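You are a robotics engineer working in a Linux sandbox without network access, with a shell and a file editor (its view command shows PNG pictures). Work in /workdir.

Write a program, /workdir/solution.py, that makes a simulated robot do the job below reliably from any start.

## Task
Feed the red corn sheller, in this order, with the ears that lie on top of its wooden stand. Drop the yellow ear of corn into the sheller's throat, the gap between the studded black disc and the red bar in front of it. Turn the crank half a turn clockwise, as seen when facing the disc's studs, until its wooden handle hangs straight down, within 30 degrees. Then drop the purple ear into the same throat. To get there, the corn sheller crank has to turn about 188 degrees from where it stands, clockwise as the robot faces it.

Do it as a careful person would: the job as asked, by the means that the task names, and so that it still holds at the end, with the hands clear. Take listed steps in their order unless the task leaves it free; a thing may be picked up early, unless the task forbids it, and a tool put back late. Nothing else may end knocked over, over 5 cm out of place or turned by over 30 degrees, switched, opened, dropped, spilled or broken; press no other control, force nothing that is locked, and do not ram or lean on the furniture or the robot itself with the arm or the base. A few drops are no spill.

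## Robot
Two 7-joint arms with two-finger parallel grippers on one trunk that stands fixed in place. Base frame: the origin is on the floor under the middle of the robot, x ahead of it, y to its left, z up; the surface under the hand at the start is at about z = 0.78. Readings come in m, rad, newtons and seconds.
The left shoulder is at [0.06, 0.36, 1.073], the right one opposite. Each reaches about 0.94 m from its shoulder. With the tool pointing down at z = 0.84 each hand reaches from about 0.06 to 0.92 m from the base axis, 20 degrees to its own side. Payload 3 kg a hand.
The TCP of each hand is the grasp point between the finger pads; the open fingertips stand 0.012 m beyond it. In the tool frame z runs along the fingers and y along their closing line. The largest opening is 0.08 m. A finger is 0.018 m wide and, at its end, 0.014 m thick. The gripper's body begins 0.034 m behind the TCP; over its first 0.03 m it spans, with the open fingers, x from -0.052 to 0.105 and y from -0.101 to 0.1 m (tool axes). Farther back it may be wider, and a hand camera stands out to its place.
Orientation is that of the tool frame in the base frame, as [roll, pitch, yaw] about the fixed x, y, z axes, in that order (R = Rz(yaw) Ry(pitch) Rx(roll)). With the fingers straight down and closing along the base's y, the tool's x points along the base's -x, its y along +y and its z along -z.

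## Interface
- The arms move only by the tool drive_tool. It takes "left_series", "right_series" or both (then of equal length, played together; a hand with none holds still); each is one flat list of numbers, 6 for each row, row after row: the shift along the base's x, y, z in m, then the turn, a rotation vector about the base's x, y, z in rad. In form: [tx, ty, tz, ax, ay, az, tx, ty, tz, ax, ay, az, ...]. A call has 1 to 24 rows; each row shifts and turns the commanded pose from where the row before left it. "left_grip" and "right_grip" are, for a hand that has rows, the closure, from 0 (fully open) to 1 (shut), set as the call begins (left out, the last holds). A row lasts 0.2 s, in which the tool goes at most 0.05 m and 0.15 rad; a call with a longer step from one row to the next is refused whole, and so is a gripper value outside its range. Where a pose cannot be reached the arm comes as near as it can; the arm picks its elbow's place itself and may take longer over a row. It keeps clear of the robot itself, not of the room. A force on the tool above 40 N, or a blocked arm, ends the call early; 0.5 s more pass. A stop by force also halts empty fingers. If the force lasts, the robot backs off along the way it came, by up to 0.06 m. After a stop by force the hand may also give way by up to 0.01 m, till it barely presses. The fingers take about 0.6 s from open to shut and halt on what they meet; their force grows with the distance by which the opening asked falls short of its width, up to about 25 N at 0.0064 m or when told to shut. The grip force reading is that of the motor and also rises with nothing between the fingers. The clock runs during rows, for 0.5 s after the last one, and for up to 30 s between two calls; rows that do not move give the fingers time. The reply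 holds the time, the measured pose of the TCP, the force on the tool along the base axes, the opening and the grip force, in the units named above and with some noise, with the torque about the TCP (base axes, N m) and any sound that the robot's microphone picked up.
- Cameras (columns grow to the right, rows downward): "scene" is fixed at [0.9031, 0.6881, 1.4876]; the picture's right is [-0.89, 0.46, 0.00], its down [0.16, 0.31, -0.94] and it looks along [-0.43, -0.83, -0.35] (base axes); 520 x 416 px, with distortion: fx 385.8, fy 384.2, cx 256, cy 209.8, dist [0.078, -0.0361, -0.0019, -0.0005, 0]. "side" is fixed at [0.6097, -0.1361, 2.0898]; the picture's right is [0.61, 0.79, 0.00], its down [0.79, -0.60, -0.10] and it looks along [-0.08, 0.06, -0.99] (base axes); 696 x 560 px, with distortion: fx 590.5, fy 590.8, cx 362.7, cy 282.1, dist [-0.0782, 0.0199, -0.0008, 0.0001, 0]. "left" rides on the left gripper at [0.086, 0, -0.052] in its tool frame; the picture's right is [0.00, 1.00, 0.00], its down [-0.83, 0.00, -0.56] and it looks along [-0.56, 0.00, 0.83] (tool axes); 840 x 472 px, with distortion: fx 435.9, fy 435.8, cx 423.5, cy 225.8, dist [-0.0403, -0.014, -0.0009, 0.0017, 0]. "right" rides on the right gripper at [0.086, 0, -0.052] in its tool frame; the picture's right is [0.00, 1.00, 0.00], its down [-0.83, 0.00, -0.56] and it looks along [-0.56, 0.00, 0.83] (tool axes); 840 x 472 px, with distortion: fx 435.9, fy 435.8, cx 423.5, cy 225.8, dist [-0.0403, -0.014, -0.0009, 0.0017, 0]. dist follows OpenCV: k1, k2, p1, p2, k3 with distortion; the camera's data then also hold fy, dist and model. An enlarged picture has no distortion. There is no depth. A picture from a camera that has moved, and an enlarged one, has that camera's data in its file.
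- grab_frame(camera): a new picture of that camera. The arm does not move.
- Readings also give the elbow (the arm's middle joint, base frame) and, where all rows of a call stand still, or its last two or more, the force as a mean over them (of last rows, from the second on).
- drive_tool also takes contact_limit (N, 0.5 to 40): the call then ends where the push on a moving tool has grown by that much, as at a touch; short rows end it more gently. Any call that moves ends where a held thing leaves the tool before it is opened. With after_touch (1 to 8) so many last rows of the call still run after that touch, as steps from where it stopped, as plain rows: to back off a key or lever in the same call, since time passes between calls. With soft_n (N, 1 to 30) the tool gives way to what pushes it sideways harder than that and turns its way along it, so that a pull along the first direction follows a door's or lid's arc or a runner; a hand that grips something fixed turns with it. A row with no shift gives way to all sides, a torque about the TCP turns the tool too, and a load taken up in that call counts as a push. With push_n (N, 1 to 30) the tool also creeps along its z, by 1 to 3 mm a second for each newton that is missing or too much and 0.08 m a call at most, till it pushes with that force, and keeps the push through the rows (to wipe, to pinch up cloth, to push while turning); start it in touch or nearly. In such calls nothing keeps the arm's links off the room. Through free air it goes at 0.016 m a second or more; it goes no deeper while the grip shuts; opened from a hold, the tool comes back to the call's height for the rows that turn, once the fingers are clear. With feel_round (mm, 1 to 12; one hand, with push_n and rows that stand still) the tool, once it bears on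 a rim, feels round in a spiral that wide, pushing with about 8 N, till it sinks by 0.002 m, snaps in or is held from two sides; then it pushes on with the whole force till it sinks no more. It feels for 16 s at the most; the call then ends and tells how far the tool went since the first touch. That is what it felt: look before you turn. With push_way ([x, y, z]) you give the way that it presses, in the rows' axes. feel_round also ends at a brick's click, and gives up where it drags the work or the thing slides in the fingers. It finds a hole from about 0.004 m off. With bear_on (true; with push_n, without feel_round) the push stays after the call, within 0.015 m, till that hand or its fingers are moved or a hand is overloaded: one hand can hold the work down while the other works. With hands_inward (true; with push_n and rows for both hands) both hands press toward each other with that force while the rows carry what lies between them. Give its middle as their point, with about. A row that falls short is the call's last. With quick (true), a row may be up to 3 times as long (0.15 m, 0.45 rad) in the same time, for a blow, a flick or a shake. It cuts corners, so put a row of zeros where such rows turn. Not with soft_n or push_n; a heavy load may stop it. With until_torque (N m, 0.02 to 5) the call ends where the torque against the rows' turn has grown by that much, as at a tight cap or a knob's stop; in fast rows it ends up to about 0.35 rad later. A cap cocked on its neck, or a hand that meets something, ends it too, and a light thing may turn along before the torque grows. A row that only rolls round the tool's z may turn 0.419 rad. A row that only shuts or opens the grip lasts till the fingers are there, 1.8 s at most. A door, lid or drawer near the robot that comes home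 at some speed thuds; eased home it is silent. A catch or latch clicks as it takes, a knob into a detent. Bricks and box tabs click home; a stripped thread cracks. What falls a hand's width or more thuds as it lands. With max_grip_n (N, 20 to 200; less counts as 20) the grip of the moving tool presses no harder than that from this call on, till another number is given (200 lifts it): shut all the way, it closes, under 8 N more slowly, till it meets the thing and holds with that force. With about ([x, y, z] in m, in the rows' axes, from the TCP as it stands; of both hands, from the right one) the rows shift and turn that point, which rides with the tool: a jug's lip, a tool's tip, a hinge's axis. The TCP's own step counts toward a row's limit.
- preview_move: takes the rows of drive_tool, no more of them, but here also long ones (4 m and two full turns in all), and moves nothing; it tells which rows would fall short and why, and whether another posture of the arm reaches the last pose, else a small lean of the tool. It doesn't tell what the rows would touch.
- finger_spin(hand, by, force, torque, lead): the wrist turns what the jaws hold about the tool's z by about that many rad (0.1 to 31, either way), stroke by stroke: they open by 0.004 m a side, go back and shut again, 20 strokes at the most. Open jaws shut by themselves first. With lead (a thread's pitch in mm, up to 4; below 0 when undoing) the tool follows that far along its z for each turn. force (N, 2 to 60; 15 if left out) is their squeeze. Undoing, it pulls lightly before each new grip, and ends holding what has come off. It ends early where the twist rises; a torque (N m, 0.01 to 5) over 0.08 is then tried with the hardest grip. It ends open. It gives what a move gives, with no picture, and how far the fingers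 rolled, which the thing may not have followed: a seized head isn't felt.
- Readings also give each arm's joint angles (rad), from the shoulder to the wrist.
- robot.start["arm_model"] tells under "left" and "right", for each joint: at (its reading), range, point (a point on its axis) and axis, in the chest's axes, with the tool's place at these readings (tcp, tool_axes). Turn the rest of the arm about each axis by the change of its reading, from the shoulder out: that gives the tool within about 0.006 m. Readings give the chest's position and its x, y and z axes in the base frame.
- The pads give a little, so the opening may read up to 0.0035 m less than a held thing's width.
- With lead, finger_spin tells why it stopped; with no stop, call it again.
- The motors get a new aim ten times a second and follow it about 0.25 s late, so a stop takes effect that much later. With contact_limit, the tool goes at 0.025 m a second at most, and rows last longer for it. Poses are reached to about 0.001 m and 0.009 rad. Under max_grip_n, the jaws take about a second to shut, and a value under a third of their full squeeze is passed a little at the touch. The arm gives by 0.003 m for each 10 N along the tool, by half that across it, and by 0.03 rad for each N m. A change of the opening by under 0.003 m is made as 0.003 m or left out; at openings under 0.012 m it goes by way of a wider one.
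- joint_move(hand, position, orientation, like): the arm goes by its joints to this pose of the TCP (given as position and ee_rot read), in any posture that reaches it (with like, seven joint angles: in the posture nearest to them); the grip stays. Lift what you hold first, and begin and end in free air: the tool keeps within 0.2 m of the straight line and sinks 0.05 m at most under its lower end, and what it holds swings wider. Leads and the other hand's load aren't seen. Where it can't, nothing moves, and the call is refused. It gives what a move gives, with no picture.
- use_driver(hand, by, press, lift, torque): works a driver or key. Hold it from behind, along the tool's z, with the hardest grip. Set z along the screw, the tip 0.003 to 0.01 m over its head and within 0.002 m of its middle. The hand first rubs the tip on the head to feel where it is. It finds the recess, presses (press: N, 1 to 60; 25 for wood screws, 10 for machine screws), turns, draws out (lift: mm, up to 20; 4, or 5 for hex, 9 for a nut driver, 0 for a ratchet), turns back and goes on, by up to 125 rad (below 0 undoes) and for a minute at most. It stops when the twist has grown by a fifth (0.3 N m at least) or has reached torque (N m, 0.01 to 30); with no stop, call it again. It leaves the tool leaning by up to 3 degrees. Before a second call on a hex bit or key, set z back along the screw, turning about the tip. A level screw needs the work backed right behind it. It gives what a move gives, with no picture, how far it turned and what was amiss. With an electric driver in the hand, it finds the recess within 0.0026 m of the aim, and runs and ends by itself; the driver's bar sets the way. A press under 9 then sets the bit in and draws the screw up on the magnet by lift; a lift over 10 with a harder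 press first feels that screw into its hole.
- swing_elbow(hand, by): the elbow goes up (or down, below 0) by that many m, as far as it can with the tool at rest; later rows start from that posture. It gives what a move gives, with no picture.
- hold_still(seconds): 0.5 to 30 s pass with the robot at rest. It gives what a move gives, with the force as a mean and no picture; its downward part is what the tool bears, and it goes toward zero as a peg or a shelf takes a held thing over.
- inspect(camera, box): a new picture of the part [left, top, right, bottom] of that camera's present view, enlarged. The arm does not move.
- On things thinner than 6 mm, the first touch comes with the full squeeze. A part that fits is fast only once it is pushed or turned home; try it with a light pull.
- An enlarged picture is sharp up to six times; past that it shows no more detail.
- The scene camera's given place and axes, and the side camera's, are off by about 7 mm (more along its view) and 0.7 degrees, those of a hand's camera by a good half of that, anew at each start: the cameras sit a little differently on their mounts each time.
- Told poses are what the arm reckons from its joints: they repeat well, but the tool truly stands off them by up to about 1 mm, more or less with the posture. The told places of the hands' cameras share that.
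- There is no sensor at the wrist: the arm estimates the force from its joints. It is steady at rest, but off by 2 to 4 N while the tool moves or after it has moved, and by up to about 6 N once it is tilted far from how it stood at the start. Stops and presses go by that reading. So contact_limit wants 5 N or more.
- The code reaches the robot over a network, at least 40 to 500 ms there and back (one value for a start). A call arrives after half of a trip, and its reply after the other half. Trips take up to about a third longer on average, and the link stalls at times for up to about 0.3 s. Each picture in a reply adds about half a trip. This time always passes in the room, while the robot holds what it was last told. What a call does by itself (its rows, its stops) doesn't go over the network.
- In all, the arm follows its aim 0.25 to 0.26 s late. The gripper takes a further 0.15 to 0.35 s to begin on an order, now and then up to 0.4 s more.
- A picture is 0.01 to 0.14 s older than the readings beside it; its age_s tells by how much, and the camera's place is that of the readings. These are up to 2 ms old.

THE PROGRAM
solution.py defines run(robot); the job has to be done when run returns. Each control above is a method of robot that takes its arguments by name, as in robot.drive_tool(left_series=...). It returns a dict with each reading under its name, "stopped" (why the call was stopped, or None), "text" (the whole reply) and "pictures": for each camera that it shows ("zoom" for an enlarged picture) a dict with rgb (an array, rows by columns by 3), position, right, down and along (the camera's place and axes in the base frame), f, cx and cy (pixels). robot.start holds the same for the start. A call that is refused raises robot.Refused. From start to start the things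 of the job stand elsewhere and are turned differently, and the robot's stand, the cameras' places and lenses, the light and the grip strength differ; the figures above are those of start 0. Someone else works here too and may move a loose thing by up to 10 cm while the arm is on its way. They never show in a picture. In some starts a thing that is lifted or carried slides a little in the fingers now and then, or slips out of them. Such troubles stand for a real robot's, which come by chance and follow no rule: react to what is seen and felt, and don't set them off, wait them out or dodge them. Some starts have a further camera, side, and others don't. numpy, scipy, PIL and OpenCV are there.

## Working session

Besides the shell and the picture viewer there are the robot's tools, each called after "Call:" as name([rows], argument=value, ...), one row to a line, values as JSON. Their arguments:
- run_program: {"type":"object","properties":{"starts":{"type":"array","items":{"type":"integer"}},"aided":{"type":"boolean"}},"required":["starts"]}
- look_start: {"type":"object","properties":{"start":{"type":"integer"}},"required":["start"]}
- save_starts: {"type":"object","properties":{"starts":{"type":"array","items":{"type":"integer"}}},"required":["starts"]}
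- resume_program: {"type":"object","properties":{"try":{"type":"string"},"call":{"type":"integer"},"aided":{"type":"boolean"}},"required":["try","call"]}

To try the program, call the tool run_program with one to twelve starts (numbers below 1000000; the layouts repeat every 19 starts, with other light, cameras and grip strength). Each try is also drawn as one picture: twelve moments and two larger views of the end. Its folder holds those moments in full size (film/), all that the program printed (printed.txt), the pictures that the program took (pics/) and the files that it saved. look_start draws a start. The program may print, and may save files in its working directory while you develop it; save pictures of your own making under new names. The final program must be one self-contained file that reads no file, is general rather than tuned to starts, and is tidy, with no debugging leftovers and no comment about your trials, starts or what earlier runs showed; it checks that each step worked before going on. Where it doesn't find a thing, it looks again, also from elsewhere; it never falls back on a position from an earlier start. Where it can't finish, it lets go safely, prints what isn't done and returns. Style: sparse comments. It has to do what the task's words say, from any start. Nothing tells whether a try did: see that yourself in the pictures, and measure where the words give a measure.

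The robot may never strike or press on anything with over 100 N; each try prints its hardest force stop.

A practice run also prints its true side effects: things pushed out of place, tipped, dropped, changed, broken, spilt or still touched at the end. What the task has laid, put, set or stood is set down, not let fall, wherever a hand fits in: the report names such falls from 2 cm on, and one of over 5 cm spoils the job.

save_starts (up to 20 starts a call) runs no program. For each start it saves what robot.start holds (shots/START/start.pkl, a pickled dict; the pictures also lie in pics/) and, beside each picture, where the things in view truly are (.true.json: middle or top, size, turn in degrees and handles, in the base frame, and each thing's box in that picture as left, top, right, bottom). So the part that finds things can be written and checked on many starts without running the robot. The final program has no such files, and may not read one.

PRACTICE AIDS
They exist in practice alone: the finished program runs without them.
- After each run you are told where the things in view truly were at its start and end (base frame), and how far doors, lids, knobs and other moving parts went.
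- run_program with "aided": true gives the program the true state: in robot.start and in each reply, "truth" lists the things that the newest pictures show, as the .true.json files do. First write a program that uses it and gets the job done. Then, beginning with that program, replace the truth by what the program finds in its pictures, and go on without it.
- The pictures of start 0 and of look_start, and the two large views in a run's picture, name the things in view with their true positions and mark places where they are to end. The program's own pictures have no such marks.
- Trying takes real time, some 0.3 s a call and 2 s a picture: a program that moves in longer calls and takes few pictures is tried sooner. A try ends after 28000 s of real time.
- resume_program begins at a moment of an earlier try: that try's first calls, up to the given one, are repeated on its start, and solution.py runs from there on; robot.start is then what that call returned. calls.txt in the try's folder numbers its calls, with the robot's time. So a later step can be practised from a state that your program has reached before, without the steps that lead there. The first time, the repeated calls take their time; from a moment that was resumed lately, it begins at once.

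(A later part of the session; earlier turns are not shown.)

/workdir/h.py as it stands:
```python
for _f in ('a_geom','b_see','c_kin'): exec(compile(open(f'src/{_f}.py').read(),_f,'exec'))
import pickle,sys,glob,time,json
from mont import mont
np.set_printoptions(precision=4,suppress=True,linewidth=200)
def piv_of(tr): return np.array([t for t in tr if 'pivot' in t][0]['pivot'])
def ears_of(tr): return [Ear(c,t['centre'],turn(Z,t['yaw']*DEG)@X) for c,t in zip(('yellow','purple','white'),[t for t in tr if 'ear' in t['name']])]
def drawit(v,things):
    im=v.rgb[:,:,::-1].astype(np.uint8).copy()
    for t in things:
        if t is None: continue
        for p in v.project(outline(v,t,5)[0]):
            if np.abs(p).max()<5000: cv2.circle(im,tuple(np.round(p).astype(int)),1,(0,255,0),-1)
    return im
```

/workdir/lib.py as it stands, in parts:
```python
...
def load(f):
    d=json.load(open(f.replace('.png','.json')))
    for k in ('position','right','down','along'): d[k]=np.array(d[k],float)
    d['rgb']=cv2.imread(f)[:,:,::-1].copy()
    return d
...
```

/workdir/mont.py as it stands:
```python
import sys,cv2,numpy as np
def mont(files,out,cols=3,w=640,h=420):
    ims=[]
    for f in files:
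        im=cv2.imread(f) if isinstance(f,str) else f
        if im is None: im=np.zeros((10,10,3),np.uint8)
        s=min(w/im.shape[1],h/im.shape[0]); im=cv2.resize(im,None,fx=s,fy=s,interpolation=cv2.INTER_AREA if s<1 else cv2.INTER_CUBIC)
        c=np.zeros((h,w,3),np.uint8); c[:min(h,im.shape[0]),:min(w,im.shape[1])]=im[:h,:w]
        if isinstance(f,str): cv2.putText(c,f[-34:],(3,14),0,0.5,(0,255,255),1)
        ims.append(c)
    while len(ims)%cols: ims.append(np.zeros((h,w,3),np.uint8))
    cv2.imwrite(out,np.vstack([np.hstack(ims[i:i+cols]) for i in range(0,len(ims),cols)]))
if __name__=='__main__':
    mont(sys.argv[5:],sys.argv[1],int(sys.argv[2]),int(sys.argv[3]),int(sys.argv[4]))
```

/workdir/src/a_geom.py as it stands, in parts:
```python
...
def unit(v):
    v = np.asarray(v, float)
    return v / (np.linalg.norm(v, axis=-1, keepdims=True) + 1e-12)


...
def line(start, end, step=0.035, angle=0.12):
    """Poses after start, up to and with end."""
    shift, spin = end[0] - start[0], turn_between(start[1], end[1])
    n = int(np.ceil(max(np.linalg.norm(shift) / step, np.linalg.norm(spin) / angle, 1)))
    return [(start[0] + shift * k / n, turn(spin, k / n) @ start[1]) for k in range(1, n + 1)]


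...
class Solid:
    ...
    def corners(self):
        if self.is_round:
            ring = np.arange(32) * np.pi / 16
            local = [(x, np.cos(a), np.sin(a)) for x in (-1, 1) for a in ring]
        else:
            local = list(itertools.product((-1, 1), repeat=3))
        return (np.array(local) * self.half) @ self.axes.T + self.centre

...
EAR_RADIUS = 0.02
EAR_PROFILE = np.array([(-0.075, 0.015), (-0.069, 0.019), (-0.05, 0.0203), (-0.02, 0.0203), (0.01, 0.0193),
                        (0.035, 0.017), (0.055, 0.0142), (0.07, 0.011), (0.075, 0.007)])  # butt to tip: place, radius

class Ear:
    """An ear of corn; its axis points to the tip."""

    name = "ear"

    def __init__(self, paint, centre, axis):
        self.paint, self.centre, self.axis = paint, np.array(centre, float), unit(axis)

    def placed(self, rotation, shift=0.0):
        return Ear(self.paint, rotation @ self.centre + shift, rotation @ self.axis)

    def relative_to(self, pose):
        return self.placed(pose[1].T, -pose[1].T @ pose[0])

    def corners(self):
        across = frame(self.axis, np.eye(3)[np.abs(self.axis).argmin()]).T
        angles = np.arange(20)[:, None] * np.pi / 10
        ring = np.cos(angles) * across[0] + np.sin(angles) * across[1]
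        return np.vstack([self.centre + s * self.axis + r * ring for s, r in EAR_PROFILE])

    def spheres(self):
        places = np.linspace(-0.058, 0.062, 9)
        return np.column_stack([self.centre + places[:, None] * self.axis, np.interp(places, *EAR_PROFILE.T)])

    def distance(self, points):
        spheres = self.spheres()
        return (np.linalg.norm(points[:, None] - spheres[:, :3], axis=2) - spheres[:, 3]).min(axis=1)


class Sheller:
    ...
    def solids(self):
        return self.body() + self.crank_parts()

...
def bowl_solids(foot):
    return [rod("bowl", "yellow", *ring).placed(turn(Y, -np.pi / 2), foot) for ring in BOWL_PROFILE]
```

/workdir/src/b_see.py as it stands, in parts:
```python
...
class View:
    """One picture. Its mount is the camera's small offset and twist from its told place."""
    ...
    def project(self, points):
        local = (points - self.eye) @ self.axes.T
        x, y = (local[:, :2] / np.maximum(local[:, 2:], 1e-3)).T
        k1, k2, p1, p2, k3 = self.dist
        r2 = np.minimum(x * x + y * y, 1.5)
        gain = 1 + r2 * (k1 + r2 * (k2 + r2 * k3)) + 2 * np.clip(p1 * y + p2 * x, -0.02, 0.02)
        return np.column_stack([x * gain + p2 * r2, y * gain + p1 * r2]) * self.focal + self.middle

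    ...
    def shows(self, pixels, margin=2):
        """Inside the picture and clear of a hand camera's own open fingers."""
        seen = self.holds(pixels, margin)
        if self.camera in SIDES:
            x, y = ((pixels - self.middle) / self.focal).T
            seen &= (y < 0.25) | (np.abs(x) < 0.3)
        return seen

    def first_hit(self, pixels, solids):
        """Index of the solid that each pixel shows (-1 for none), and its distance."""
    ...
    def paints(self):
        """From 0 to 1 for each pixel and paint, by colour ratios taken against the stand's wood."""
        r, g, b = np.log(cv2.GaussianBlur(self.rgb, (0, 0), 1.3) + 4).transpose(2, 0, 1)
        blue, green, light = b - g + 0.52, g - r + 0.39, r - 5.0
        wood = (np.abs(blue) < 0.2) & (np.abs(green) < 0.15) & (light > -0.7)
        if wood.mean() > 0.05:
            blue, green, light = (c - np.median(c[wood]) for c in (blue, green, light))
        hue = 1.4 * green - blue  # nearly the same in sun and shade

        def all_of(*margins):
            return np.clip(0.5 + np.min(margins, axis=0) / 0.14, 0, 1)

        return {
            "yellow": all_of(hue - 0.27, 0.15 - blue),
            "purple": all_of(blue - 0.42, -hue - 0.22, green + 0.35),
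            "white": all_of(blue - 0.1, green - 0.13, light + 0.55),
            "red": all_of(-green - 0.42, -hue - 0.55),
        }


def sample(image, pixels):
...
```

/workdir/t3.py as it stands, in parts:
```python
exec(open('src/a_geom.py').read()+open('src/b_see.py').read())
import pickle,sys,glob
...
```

```bash
cd /workdir && cat > t8.py <<'EOF'
from h import *
MM=pickle.load(open('mounts.pkl','rb'))
ims=[]
k=int(sys.argv[1])
for f,M in zip(sorted(glob.glob('runs/005_*/data.pkl')),MM):
    D=pickle.load(open(f,'rb')); E=ears_of(D[0]['truth'])
    for d in D:
        if d['tag'] in('table','purple','yellow'):
            v=View(d['cam'],d,M[d['cam']]); e=E[k]
            p=v.project(e.corners()); lo=np.maximum(p.min(0)-20,0).astype(int); hi=np.minimum(p.max(0)+20,[v.width,v.height]).astype(int)
            if (hi-lo).min()<30: continue
            sl=(slice(lo[1],hi[1]),slice(lo[0],hi[0]))
            ims.append(v.rgb[sl][:,:,::-1].astype(np.uint8).copy())
            P=v.paints
            ims.append((np.dstack([P['white'],P['yellow'],P['purple']])*255).astype(np.uint8)[sl])
mont(ims,'v/a.png',8,240,170)
EOF
python3 t8.py 1
```

```text
(no output)
```

View /workdir/v/a.png

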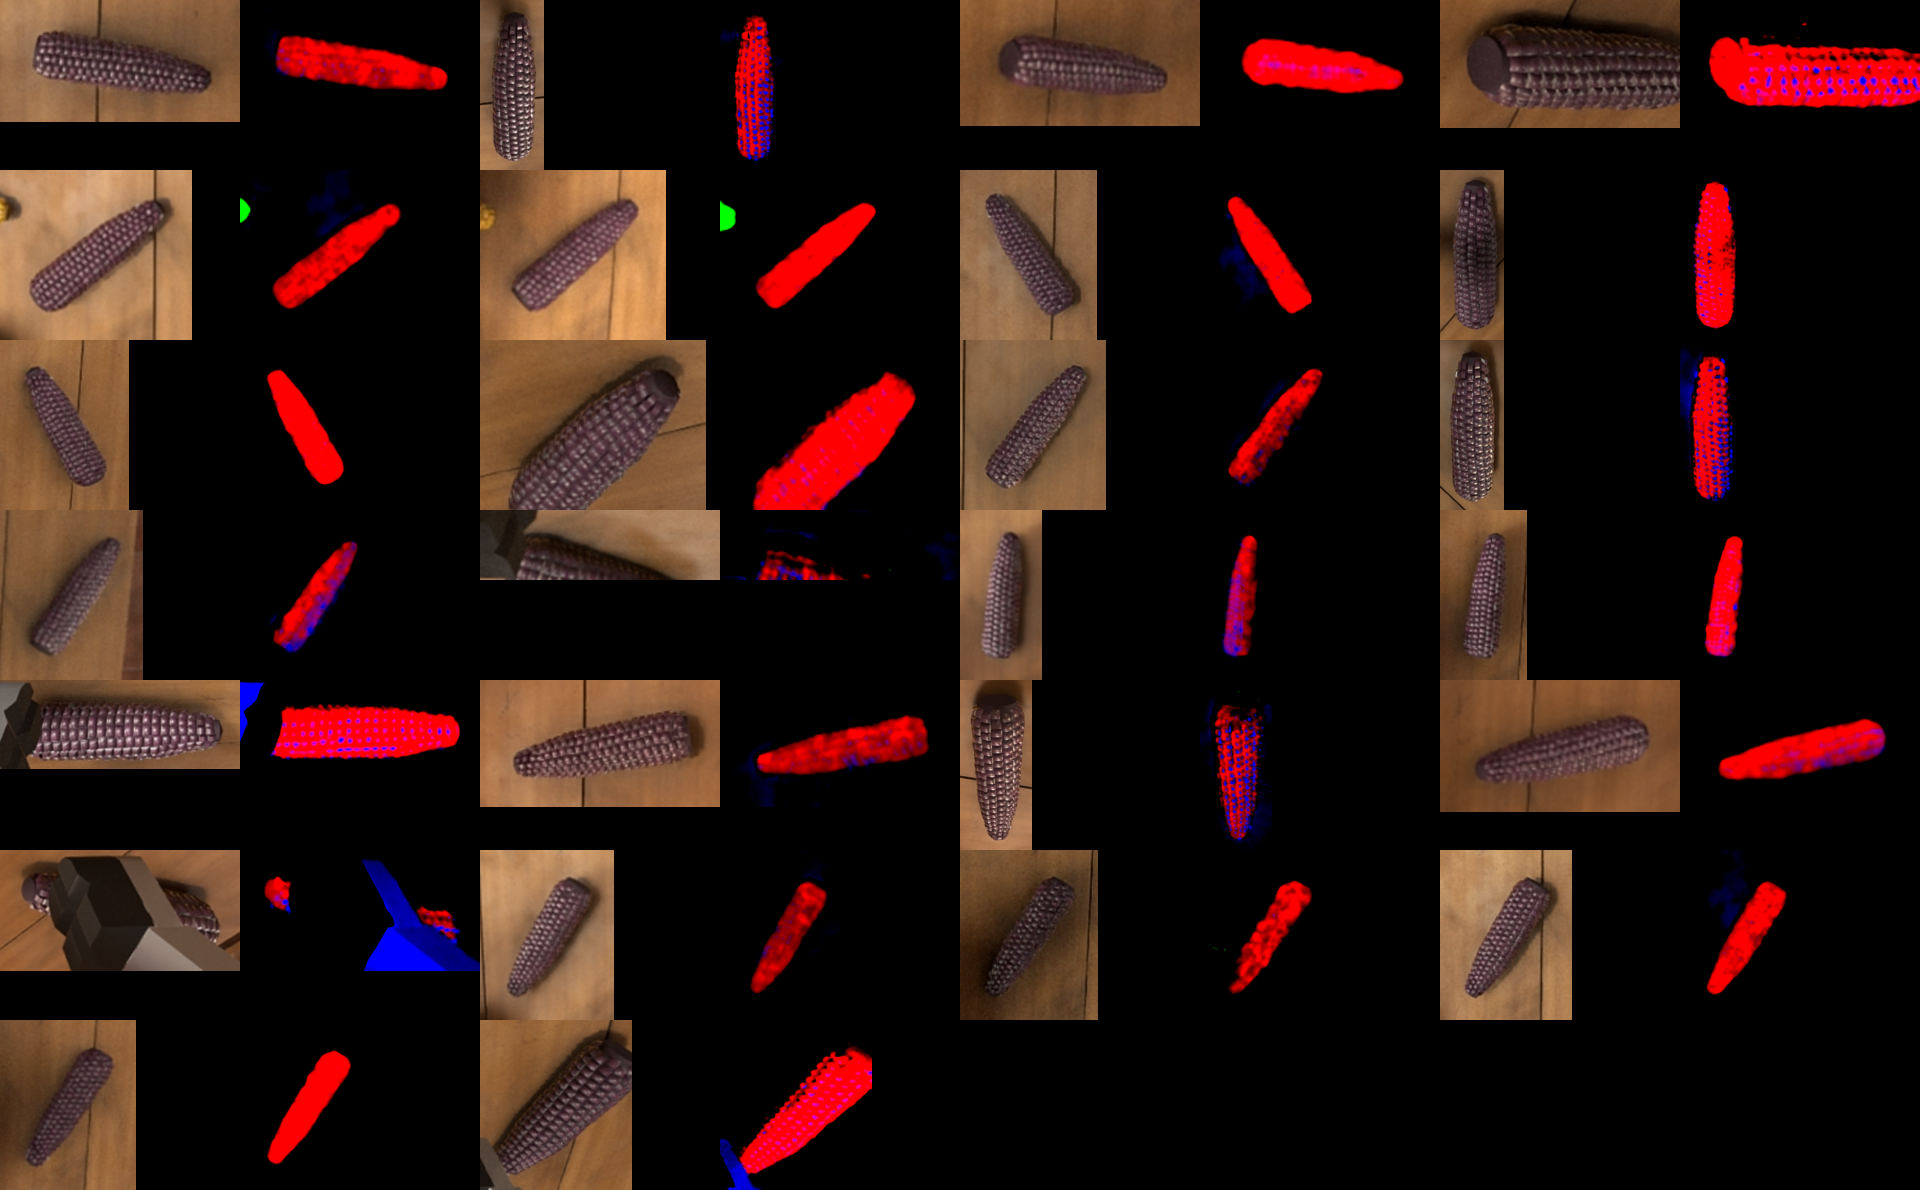

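```bash
cd /workdir && cat > t9.py <<'EOF'
from h import *
MM=pickle.load(open('mounts.pkl','rb'))
def feats(v,s=1.3):
    r, g, b = np.log(cv2.GaussianBlur(v.rgb, (0, 0), s) + 4).transpose(2, 0, 1)
    blue, green, light = b - g + 0.52, g - r + 0.39, r - 5.0
    wood = (np.abs(blue) < 0.2) & (np.abs(green) < 0.15) & (light > -0.7)
    if wood.mean() > 0.05:
        blue, green, light = (c - np.median(c[wood]) for c in (blue, green, light))
    return np.dstack([blue,green,light])
C={k:[] for k in ('purple','yellow','ring','all')}
rng=np.random.default_rng(0)
for f,M in zip(sorted(glob.glob('runs/005_*/data.pkl')),MM):
    D=pickle.load(open(f,'rb')); E=ears_of(D[0]['truth']); piv=piv_of(D[0]['truth'])
    sh=Sheller(piv,0,-8*DEG); sol=sh.solids()+bowl_solids(piv+[-0.015,-0.005,-0.22])
    for d in D:
        if d['tag'] in('table','purple','yellow'):
            v=View(d['cam'],d,M[d['cam']]); F=feats(v,2)
            def take(k,m,n=1500):
                yy,xx=np.nonzero(m)
                if len(yy)==0: return
                i=rng.integers(0,len(yy),n); px=np.c_[xx[i],yy[i]].astype(float)
                ok=v.shows(px)&((v.first_hit(px,sol)[0]<0)|(k=='all'))
                C[k].append(F[yy[i][ok],xx[i][ok]])
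            tot=np.zeros(F.shape[:2],np.uint8)
            for e in E[:2]:
                m=np.zeros(F.shape[:2],np.uint8); cv2.fillConvexPoly(m,cv2.convexHull(np.clip(v.project(e.corners()),-3000,3000).astype(np.int32)),1); tot|=m
                sz=v.focal[0]*0.001/np.linalg.norm(e.centre-v.eye)
                take(e.paint,cv2.distanceTransform(m,cv2.DIST_L2,3)>2*sz+2)
            dd=cv2.distanceTransform(1-tot,cv2.DIST_L2,3)
            take('ring',(dd>3*sz+4)&(dd<25*sz+4)); take('all',dd>12,8000)
C={k:np.vstack(x) for k,x in C.items()}
ims=[]
for (i,j,xr,yr) in ((0,1,(-1,1),(-0.8,0.6)),(0,2,(-1,1),(-2.2,0.6))):
  for keys in (('ring','yellow','purple'),('all','yellow','purple')):
    ch=[np.log1p(np.histogram2d(C[k][:,j],C[k][:,i],bins=200,range=[yr,xr])[0])[::-1] for k in keys]
    im=cv2.resize(np.dstack([np.clip(c/4,0,1)*255 for c in ch]).astype(np.uint8),(800,600),interpolation=0)
    for x in np.arange(-1,1,0.2):
        u=int((x-xr[0])/(xr[1]-xr[0])*800); cv2.line(im,(u,0),(u,600),(70,70,70)); cv2.putText(im,'%.1f'%x,(u,595),0,0.45,(255,255,255))
    for y in np.arange(yr[0],yr[1],0.2):
        u=600-int((y-yr[0])/(yr[1]-yr[0])*600); cv2.line(im,(0,u),(800,u),(70,70,70)); cv2.putText(im,'%.1f'%y,(0,u),0,0.45,(255,255,255))
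    ims.append(im)
mont(ims,'v/a.png',2,800,600)
EOF
python3 t9.py
```

```text
(no output)
```

View /workdir/v/a.png

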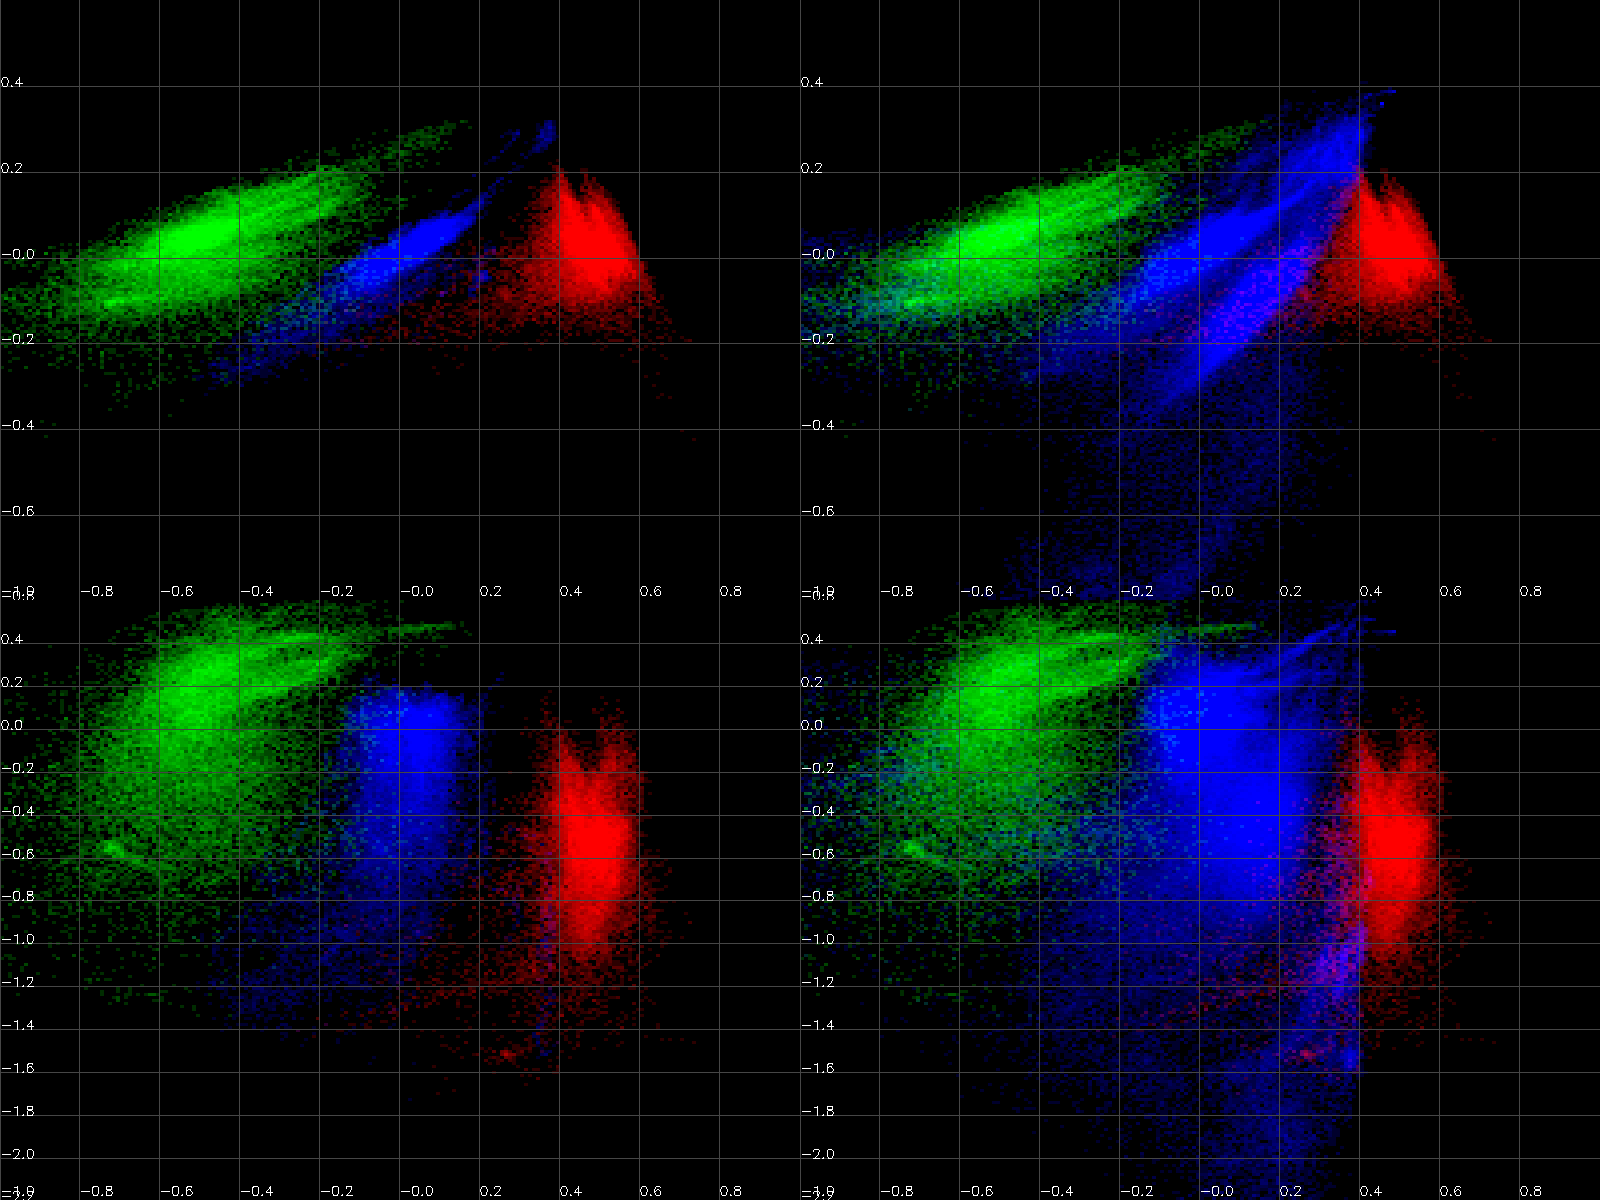

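```bash
cd /workdir && python3 - <<'EOF'
s=open('src/b_see.py').read()
s=s.replace('''            return np.clip(0.5 + np.min(margins, axis=0) / 0.14, 0, 1)
''','''            soft = np.clip(0.5 + np.min(margins, axis=0) / 0.1, 0, 1)
            return cv2.morphologyEx(soft, cv2.MORPH_CLOSE, cv2.getStructuringElement(cv2.MORPH_ELLIPSE, (5, 5)))
''')
s=s.replace('all_of(blue - 0.42, -hue - 0.22, green + 0.35)','all_of(blue - 0.28 + 0.4 * np.clip(-0.8 - light, 0, 0.3), -hue - 0.17, green + 0.25, light + 1.7)')
s=s.replace('all_of(hue - 0.27, 0.15 - blue)','all_of(hue - 0.21, 0.2 - blue)')
open('src/b_see.py','w').write(s)
EOF
python3 t8.py 1; cp v/a.png v/b.png; python3 t8.py 0
cat > t10.py <<'EOF'
from h import *
# mean silhouette of the ears in their own frame
MM=pickle.load(open('mounts.pkl','rb'))
S=np.arange(-0.085,0.0851,0.0025); R=np.arange(-0.03,0.0301,0.0005)
acc={0:[],1:[]}
for f,M in zip(sorted(glob.glob('runs/005_*/data.pkl')),MM):
    D=pickle.load(open(f,'rb')); E=ears_of(D[0]['truth'])
    for d in D:
        for k in (0,1):
            e=E[k]
            if d['tag'] in(e.paint,e.paint+'_high'):
                v=View(d['cam'],d,M[d['cam']])
                side=unit(np.cross(e.axis,e.centre-v.eye))
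                P=e.centre+S[:,None,None]*e.axis+R[None,:,None]*side
                px=v.project(P.reshape(-1,3))
                if v.shows(px).mean()<0.97: continue
                m=sample(v.paints[e.paint],px).reshape(len(S),len(R))
                acc[k].append(m.sum(1)*0.0005/2)
for i,s in enumerate(S): print('%.4f  %.4f %.4f   model %.4f'%(s,np.median(acc[0],0)[i],np.median(acc[1],0)[i],np.interp(s,*EAR_PROFILE.T,left=0,right=0))) if i%2==0 or abs(s)>0.065 else 0
print(len(acc[0]),len(acc[1]))
EOF
python3 t10.py
```

```text
-0.0850  0.0147 0.0134   model 0.0000
-0.0825  0.0166 0.0142   model 0.0000
-0.0800  0.0179 0.0166   model 0.0000
-0.0775  0.0188 0.0171   model 0.0000
-0.0750  0.0195 0.0170   model 0.0150
-0.0725  0.0199 0.0180   model 0.0167
-0.0700  0.0200 0.0194   model 0.0183
-0.0675  0.0211 0.0193   model 0.0191
-0.0650  0.0213 0.0191   model 0.0193
-0.0600  0.0215 0.0191   model 0.0196
-0.0550  0.0217 0.0202   model 0.0200
-0.0500  0.0214 0.0190   model 0.0203
-0.0450  0.0212 0.0187   model 0.0203
-0.0400  0.0213 0.0195   model 0.0203
-0.0350  0.0210 0.0200   model 0.0203
-0.0300  0.0208 0.0189   model 0.0203
-0.0250  0.0209 0.0194   model 0.0203
-0.0200  0.0202 0.0193   model 0.0203
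-0.0150  0.0209 0.0187   model 0.0201
-0.0100  0.0200 0.0191   model 0.0200
-0.0050  0.0202 0.0200   model 0.0198
0.0000  0.0203 0.0182   model 0.0196
0.0050  0.0200 0.0187   model 0.0195
0.0100  0.0197 0.0192   model 0.0193
0.0150  0.0195 0.0190   model 0.0188
0.0200  0.0196 0.0191   model 0.0184
0.0250  0.0195 0.0180   model 0.0179
0.0300  0.0189 0.0180   model 0.0175
0.0350  0.0184 0.0169   model 0.0170
0.0400  0.0171 0.0164   model 0.0163
0.0450  0.0169 0.0153   model 0.0156
0.0500  0.0159 0.0140   model 0.0149
0.0550  0.0152 0.0126   model 0.0142
0.0600  0.0136 0.0128   model 0.0131
0.0650  0.0127 0.0114   model 0.0121
0.0675  0.0127 0.0114   model 0.0115
0.0700  0.0115 0.0103   model 0.0110
0.0725  0.0094 0.0084   model 0.0090
0.0750  0.0077 0.0069   model 0.0000
0.0775  0.0021 0.0016   model 0.0000
0.0800  0.0000 0.0000   model 0.0000
0.0825  0.0000 0.0000   model 0.0000
0.0850  0.0000 0.0000   model 0.0000
6 4
```

View /workdir/v/b.png

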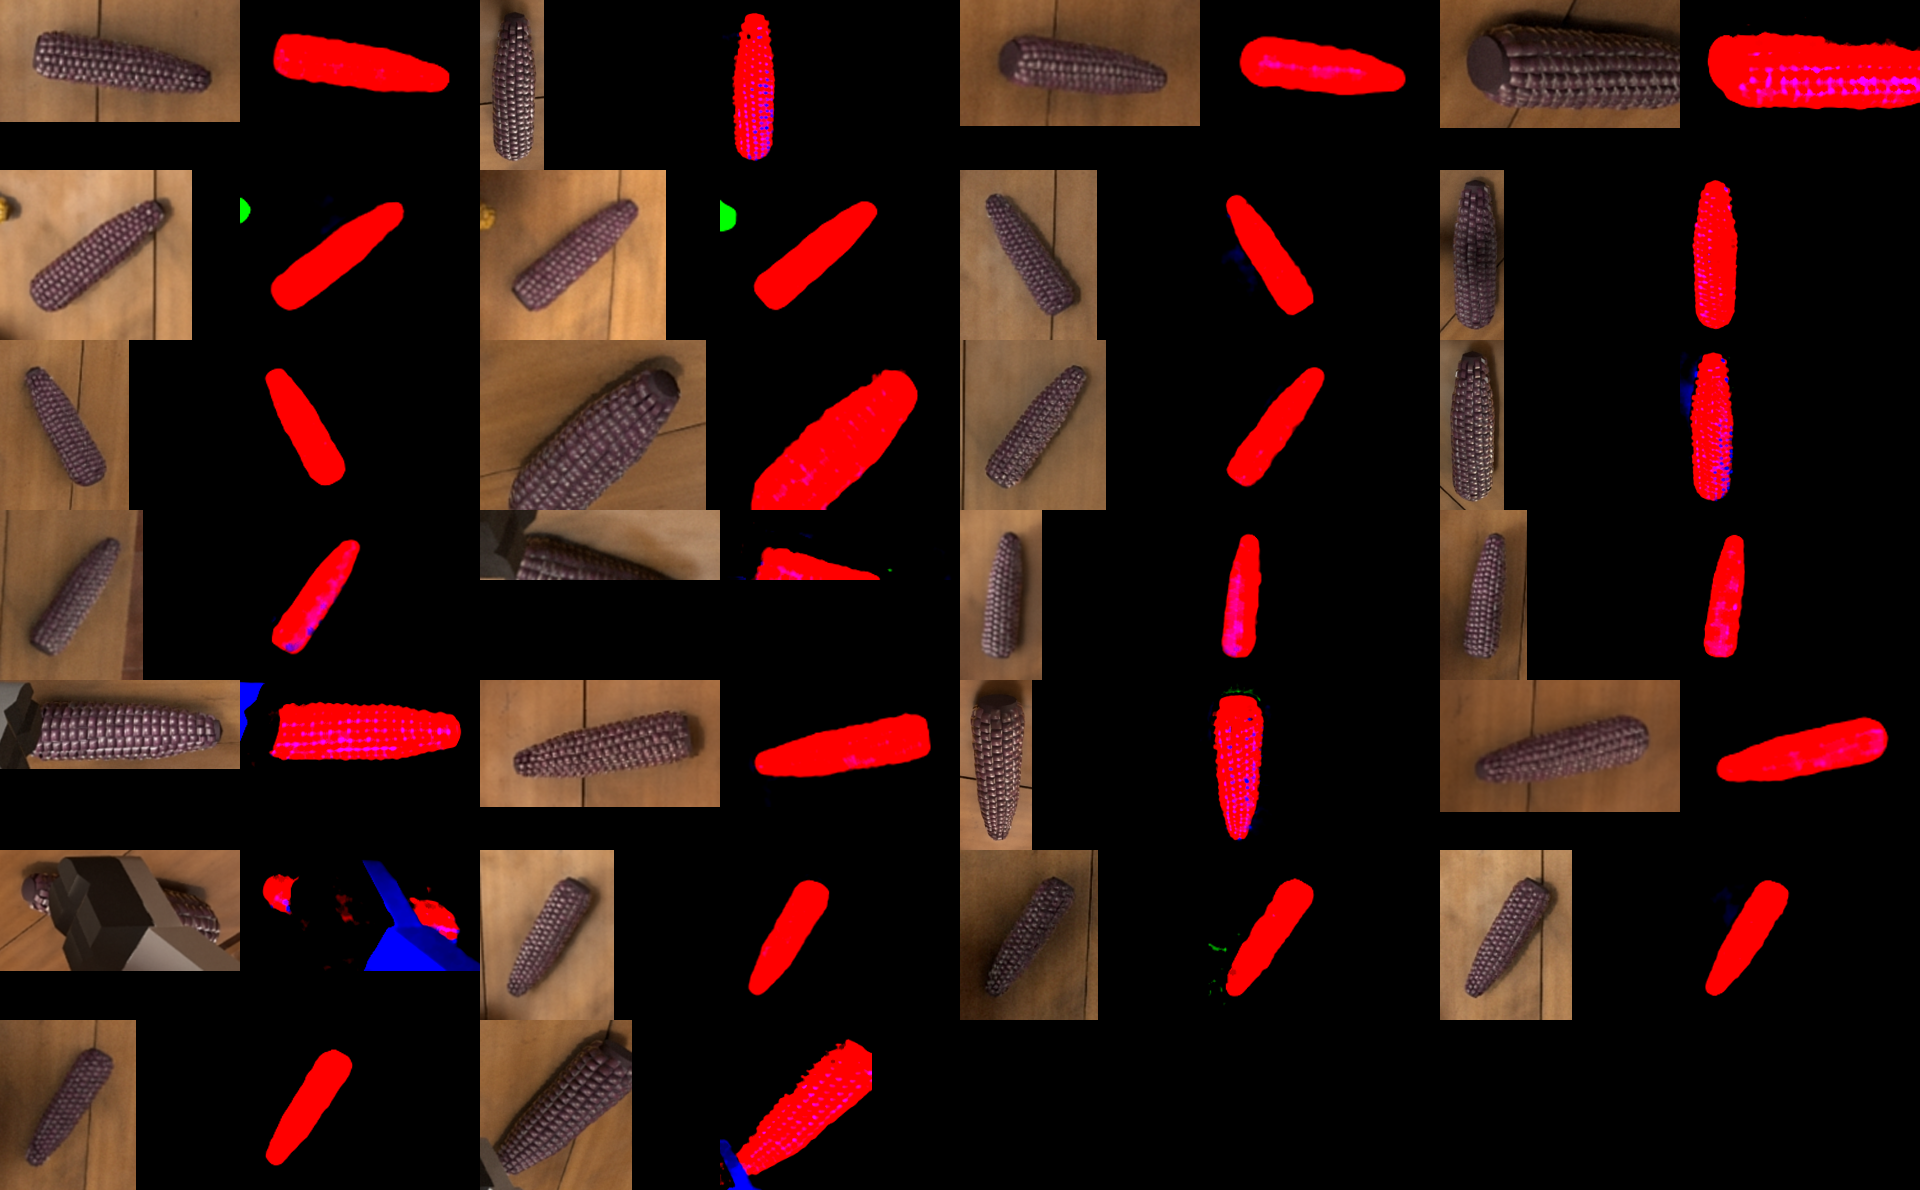

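```bash
cd /workdir && python3 - <<'EOF'
s=open('src/a_geom.py').read()
a=s.index('EAR_PROFILE = '); b=s.index('class Ear')
s=s[:a]+'''EAR_PROFILE = np.array([(-0.075, 0.015), (-0.068, 0.019), (-0.05, 0.0205), (-0.015, 0.02), (0.02, 0.019),
                        (0.04, 0.0168), (0.06, 0.0132), (0.071, 0.0105), (0.075, 0.007)])  # butt to tip: place, radius


'''+s[b:]
open('src/a_geom.py','w').write(s)
EOF
python3 t6.py | grep -E "table|purple|yellow"
```

```text
      table left [ 0. -0.  0.] 1.0 m0.91 s1.00 | [1. 0. 0.] 0.1 m0.90 s1.00 | [28. -4.  0.] 3.5 m0.78 s1.00
      purple left [-1.  0.  0.] 1.2 m0.93 s0.86 | [ 1. -2.  0.] 0.5 m0.90 s1.00 | None
      table right [ 1. -1.  0.] 0.5 m0.94 s1.00 | [1. 2. 0.] 0.3 m0.91 s1.00 | None
      yellow right [ 3. -1.  0.] 0.9 m0.92 s1.00 | [ 3. -6.  0.] 174.9 m0.94 s0.60 | [-395. -402.    0.] 108.7 m0.70 s0.98
      table left [ 1. -1. -0.] 0.1 m0.95 s1.00 | [ 1. -0. -0.] 0.7 m0.88 s1.00 | [16. -4. -0.] 3.8 m0.76 s1.00
      table right [ 2. -1. -0.] 0.4 m0.90 s1.00 | [ 1. -2. -0.] 0.4 m0.89 s1.00 | [17. 26. -0.] 175.0 m0.81 s0.47
      table left [-1. -1. -1.] 0.2 m0.93 s1.00 | [-1. -0. -1.] 0.1 m0.93 s1.00 | [-1. -1. -1.] 1.3 m0.80 s1.00
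      purple left None | [-2.  1. -1.] 0.1 m0.96 s1.00 | None
      table right [ 1. -1. -1.] 0.7 m0.94 s1.00 | [ 1.  1. -1.] 0.7 m0.93 s1.00 | [-209. -590.   -1.] 89.2 m0.69 s1.00
      yellow right [ 1. -2. -1.] 1.6 m0.92 s1.00 | [ 1.  1. -1.] 0.7 m0.96 s0.89 | None
      table left [-0.  2. -1.] 0.9 m0.92 s1.00 | [ 1.  1. -1.] 0.3 m0.90 s1.00 | [-48.  48.  -1.] 1.5 m0.62 s1.00
      purple left [ 2.  1. -1.] 2.1 m0.92 s0.68 | [ 1. -1. -1.] 0.2 m0.90 s1.00 | None
      table right [ 1. -1. -1.] 0.3 m0.94 s1.00 | [ 1.  1. -1.] 1.1 m0.85 s1.00 | None
      yellow right [ 0. -1. -1.] 1.0 m0.71 s1.00 | None | None
      table left [-0. -2.  0.] 0.1 m0.95 s1.00 | [ 0. -1.  0.] 0.7 m0.90 s1.00 | [-5. -5.  0.] 3.4 m0.78 s1.00
      table right [ 2. -1.  0.] 1.0 m0.93 s1.00 | [ 1. -2.  0.] 0.7 m0.91 s1.00 | [-3.  2.  0.] 5.0 m0.85 s0.45
      yellow right [ 2. -1.  0.] 1.1 m0.94 s1.00 | [-0.  2.  0.] 2.2 m0.95 s0.69 | None
      table left [-2.  1. -1.] 1.5 m0.89 s1.00 | [-0.  1. -1.] 0.1 m0.86 s1.00 | [-17.  -4.  -1.] 1.9 m0.71 s1.00
      purple left [-2. -0. -1.] 3.3 m0.93 s0.60 | [ 2. -2. -1.] 0.2 m0.91 s1.00 | None
      table right [ 1. -0. -1.] 0.7 m0.94 s1.00 | [ 2.  1. -1.] 0.2 m0.89 s1.00 | None
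      yellow right [ 1. -1. -1.] 0.9 m0.92 s1.00 | None | None
      table left [ 0.  1. -2.] 1.1 m0.91 s1.00 | [ 0.  0. -2.] 0.3 m0.88 s1.00 | [-18.  -5.  -2.] 2.8 m0.71 s1.00
      table right [ 0.  0. -2.] 0.3 m0.94 s1.00 | [ 0. -0. -2.] 1.2 m0.91 s1.00 | [-19.   0.  -2.] 1.0 m0.89 s0.85
      table left [ 1. -0. -1.] 1.5 m0.90 s1.00 | [ 2. -1. -1.] 0.9 m0.91 s1.00 | [-3. -4. -1.] 0.9 m0.68 s1.00
      table right [ 0. -0. -1.] 0.8 m0.94 s1.00 | [ 1. -1. -1.] 1.6 m0.91 s1.00 | [-209. -565.   -1.] 87.7 m0.75 s1.00
      yellow right [ 0.  0. -1.] 1.2 m0.96 s1.00 | [ 4.  2. -1.] 3.4 m0.93 s0.60 | None
```

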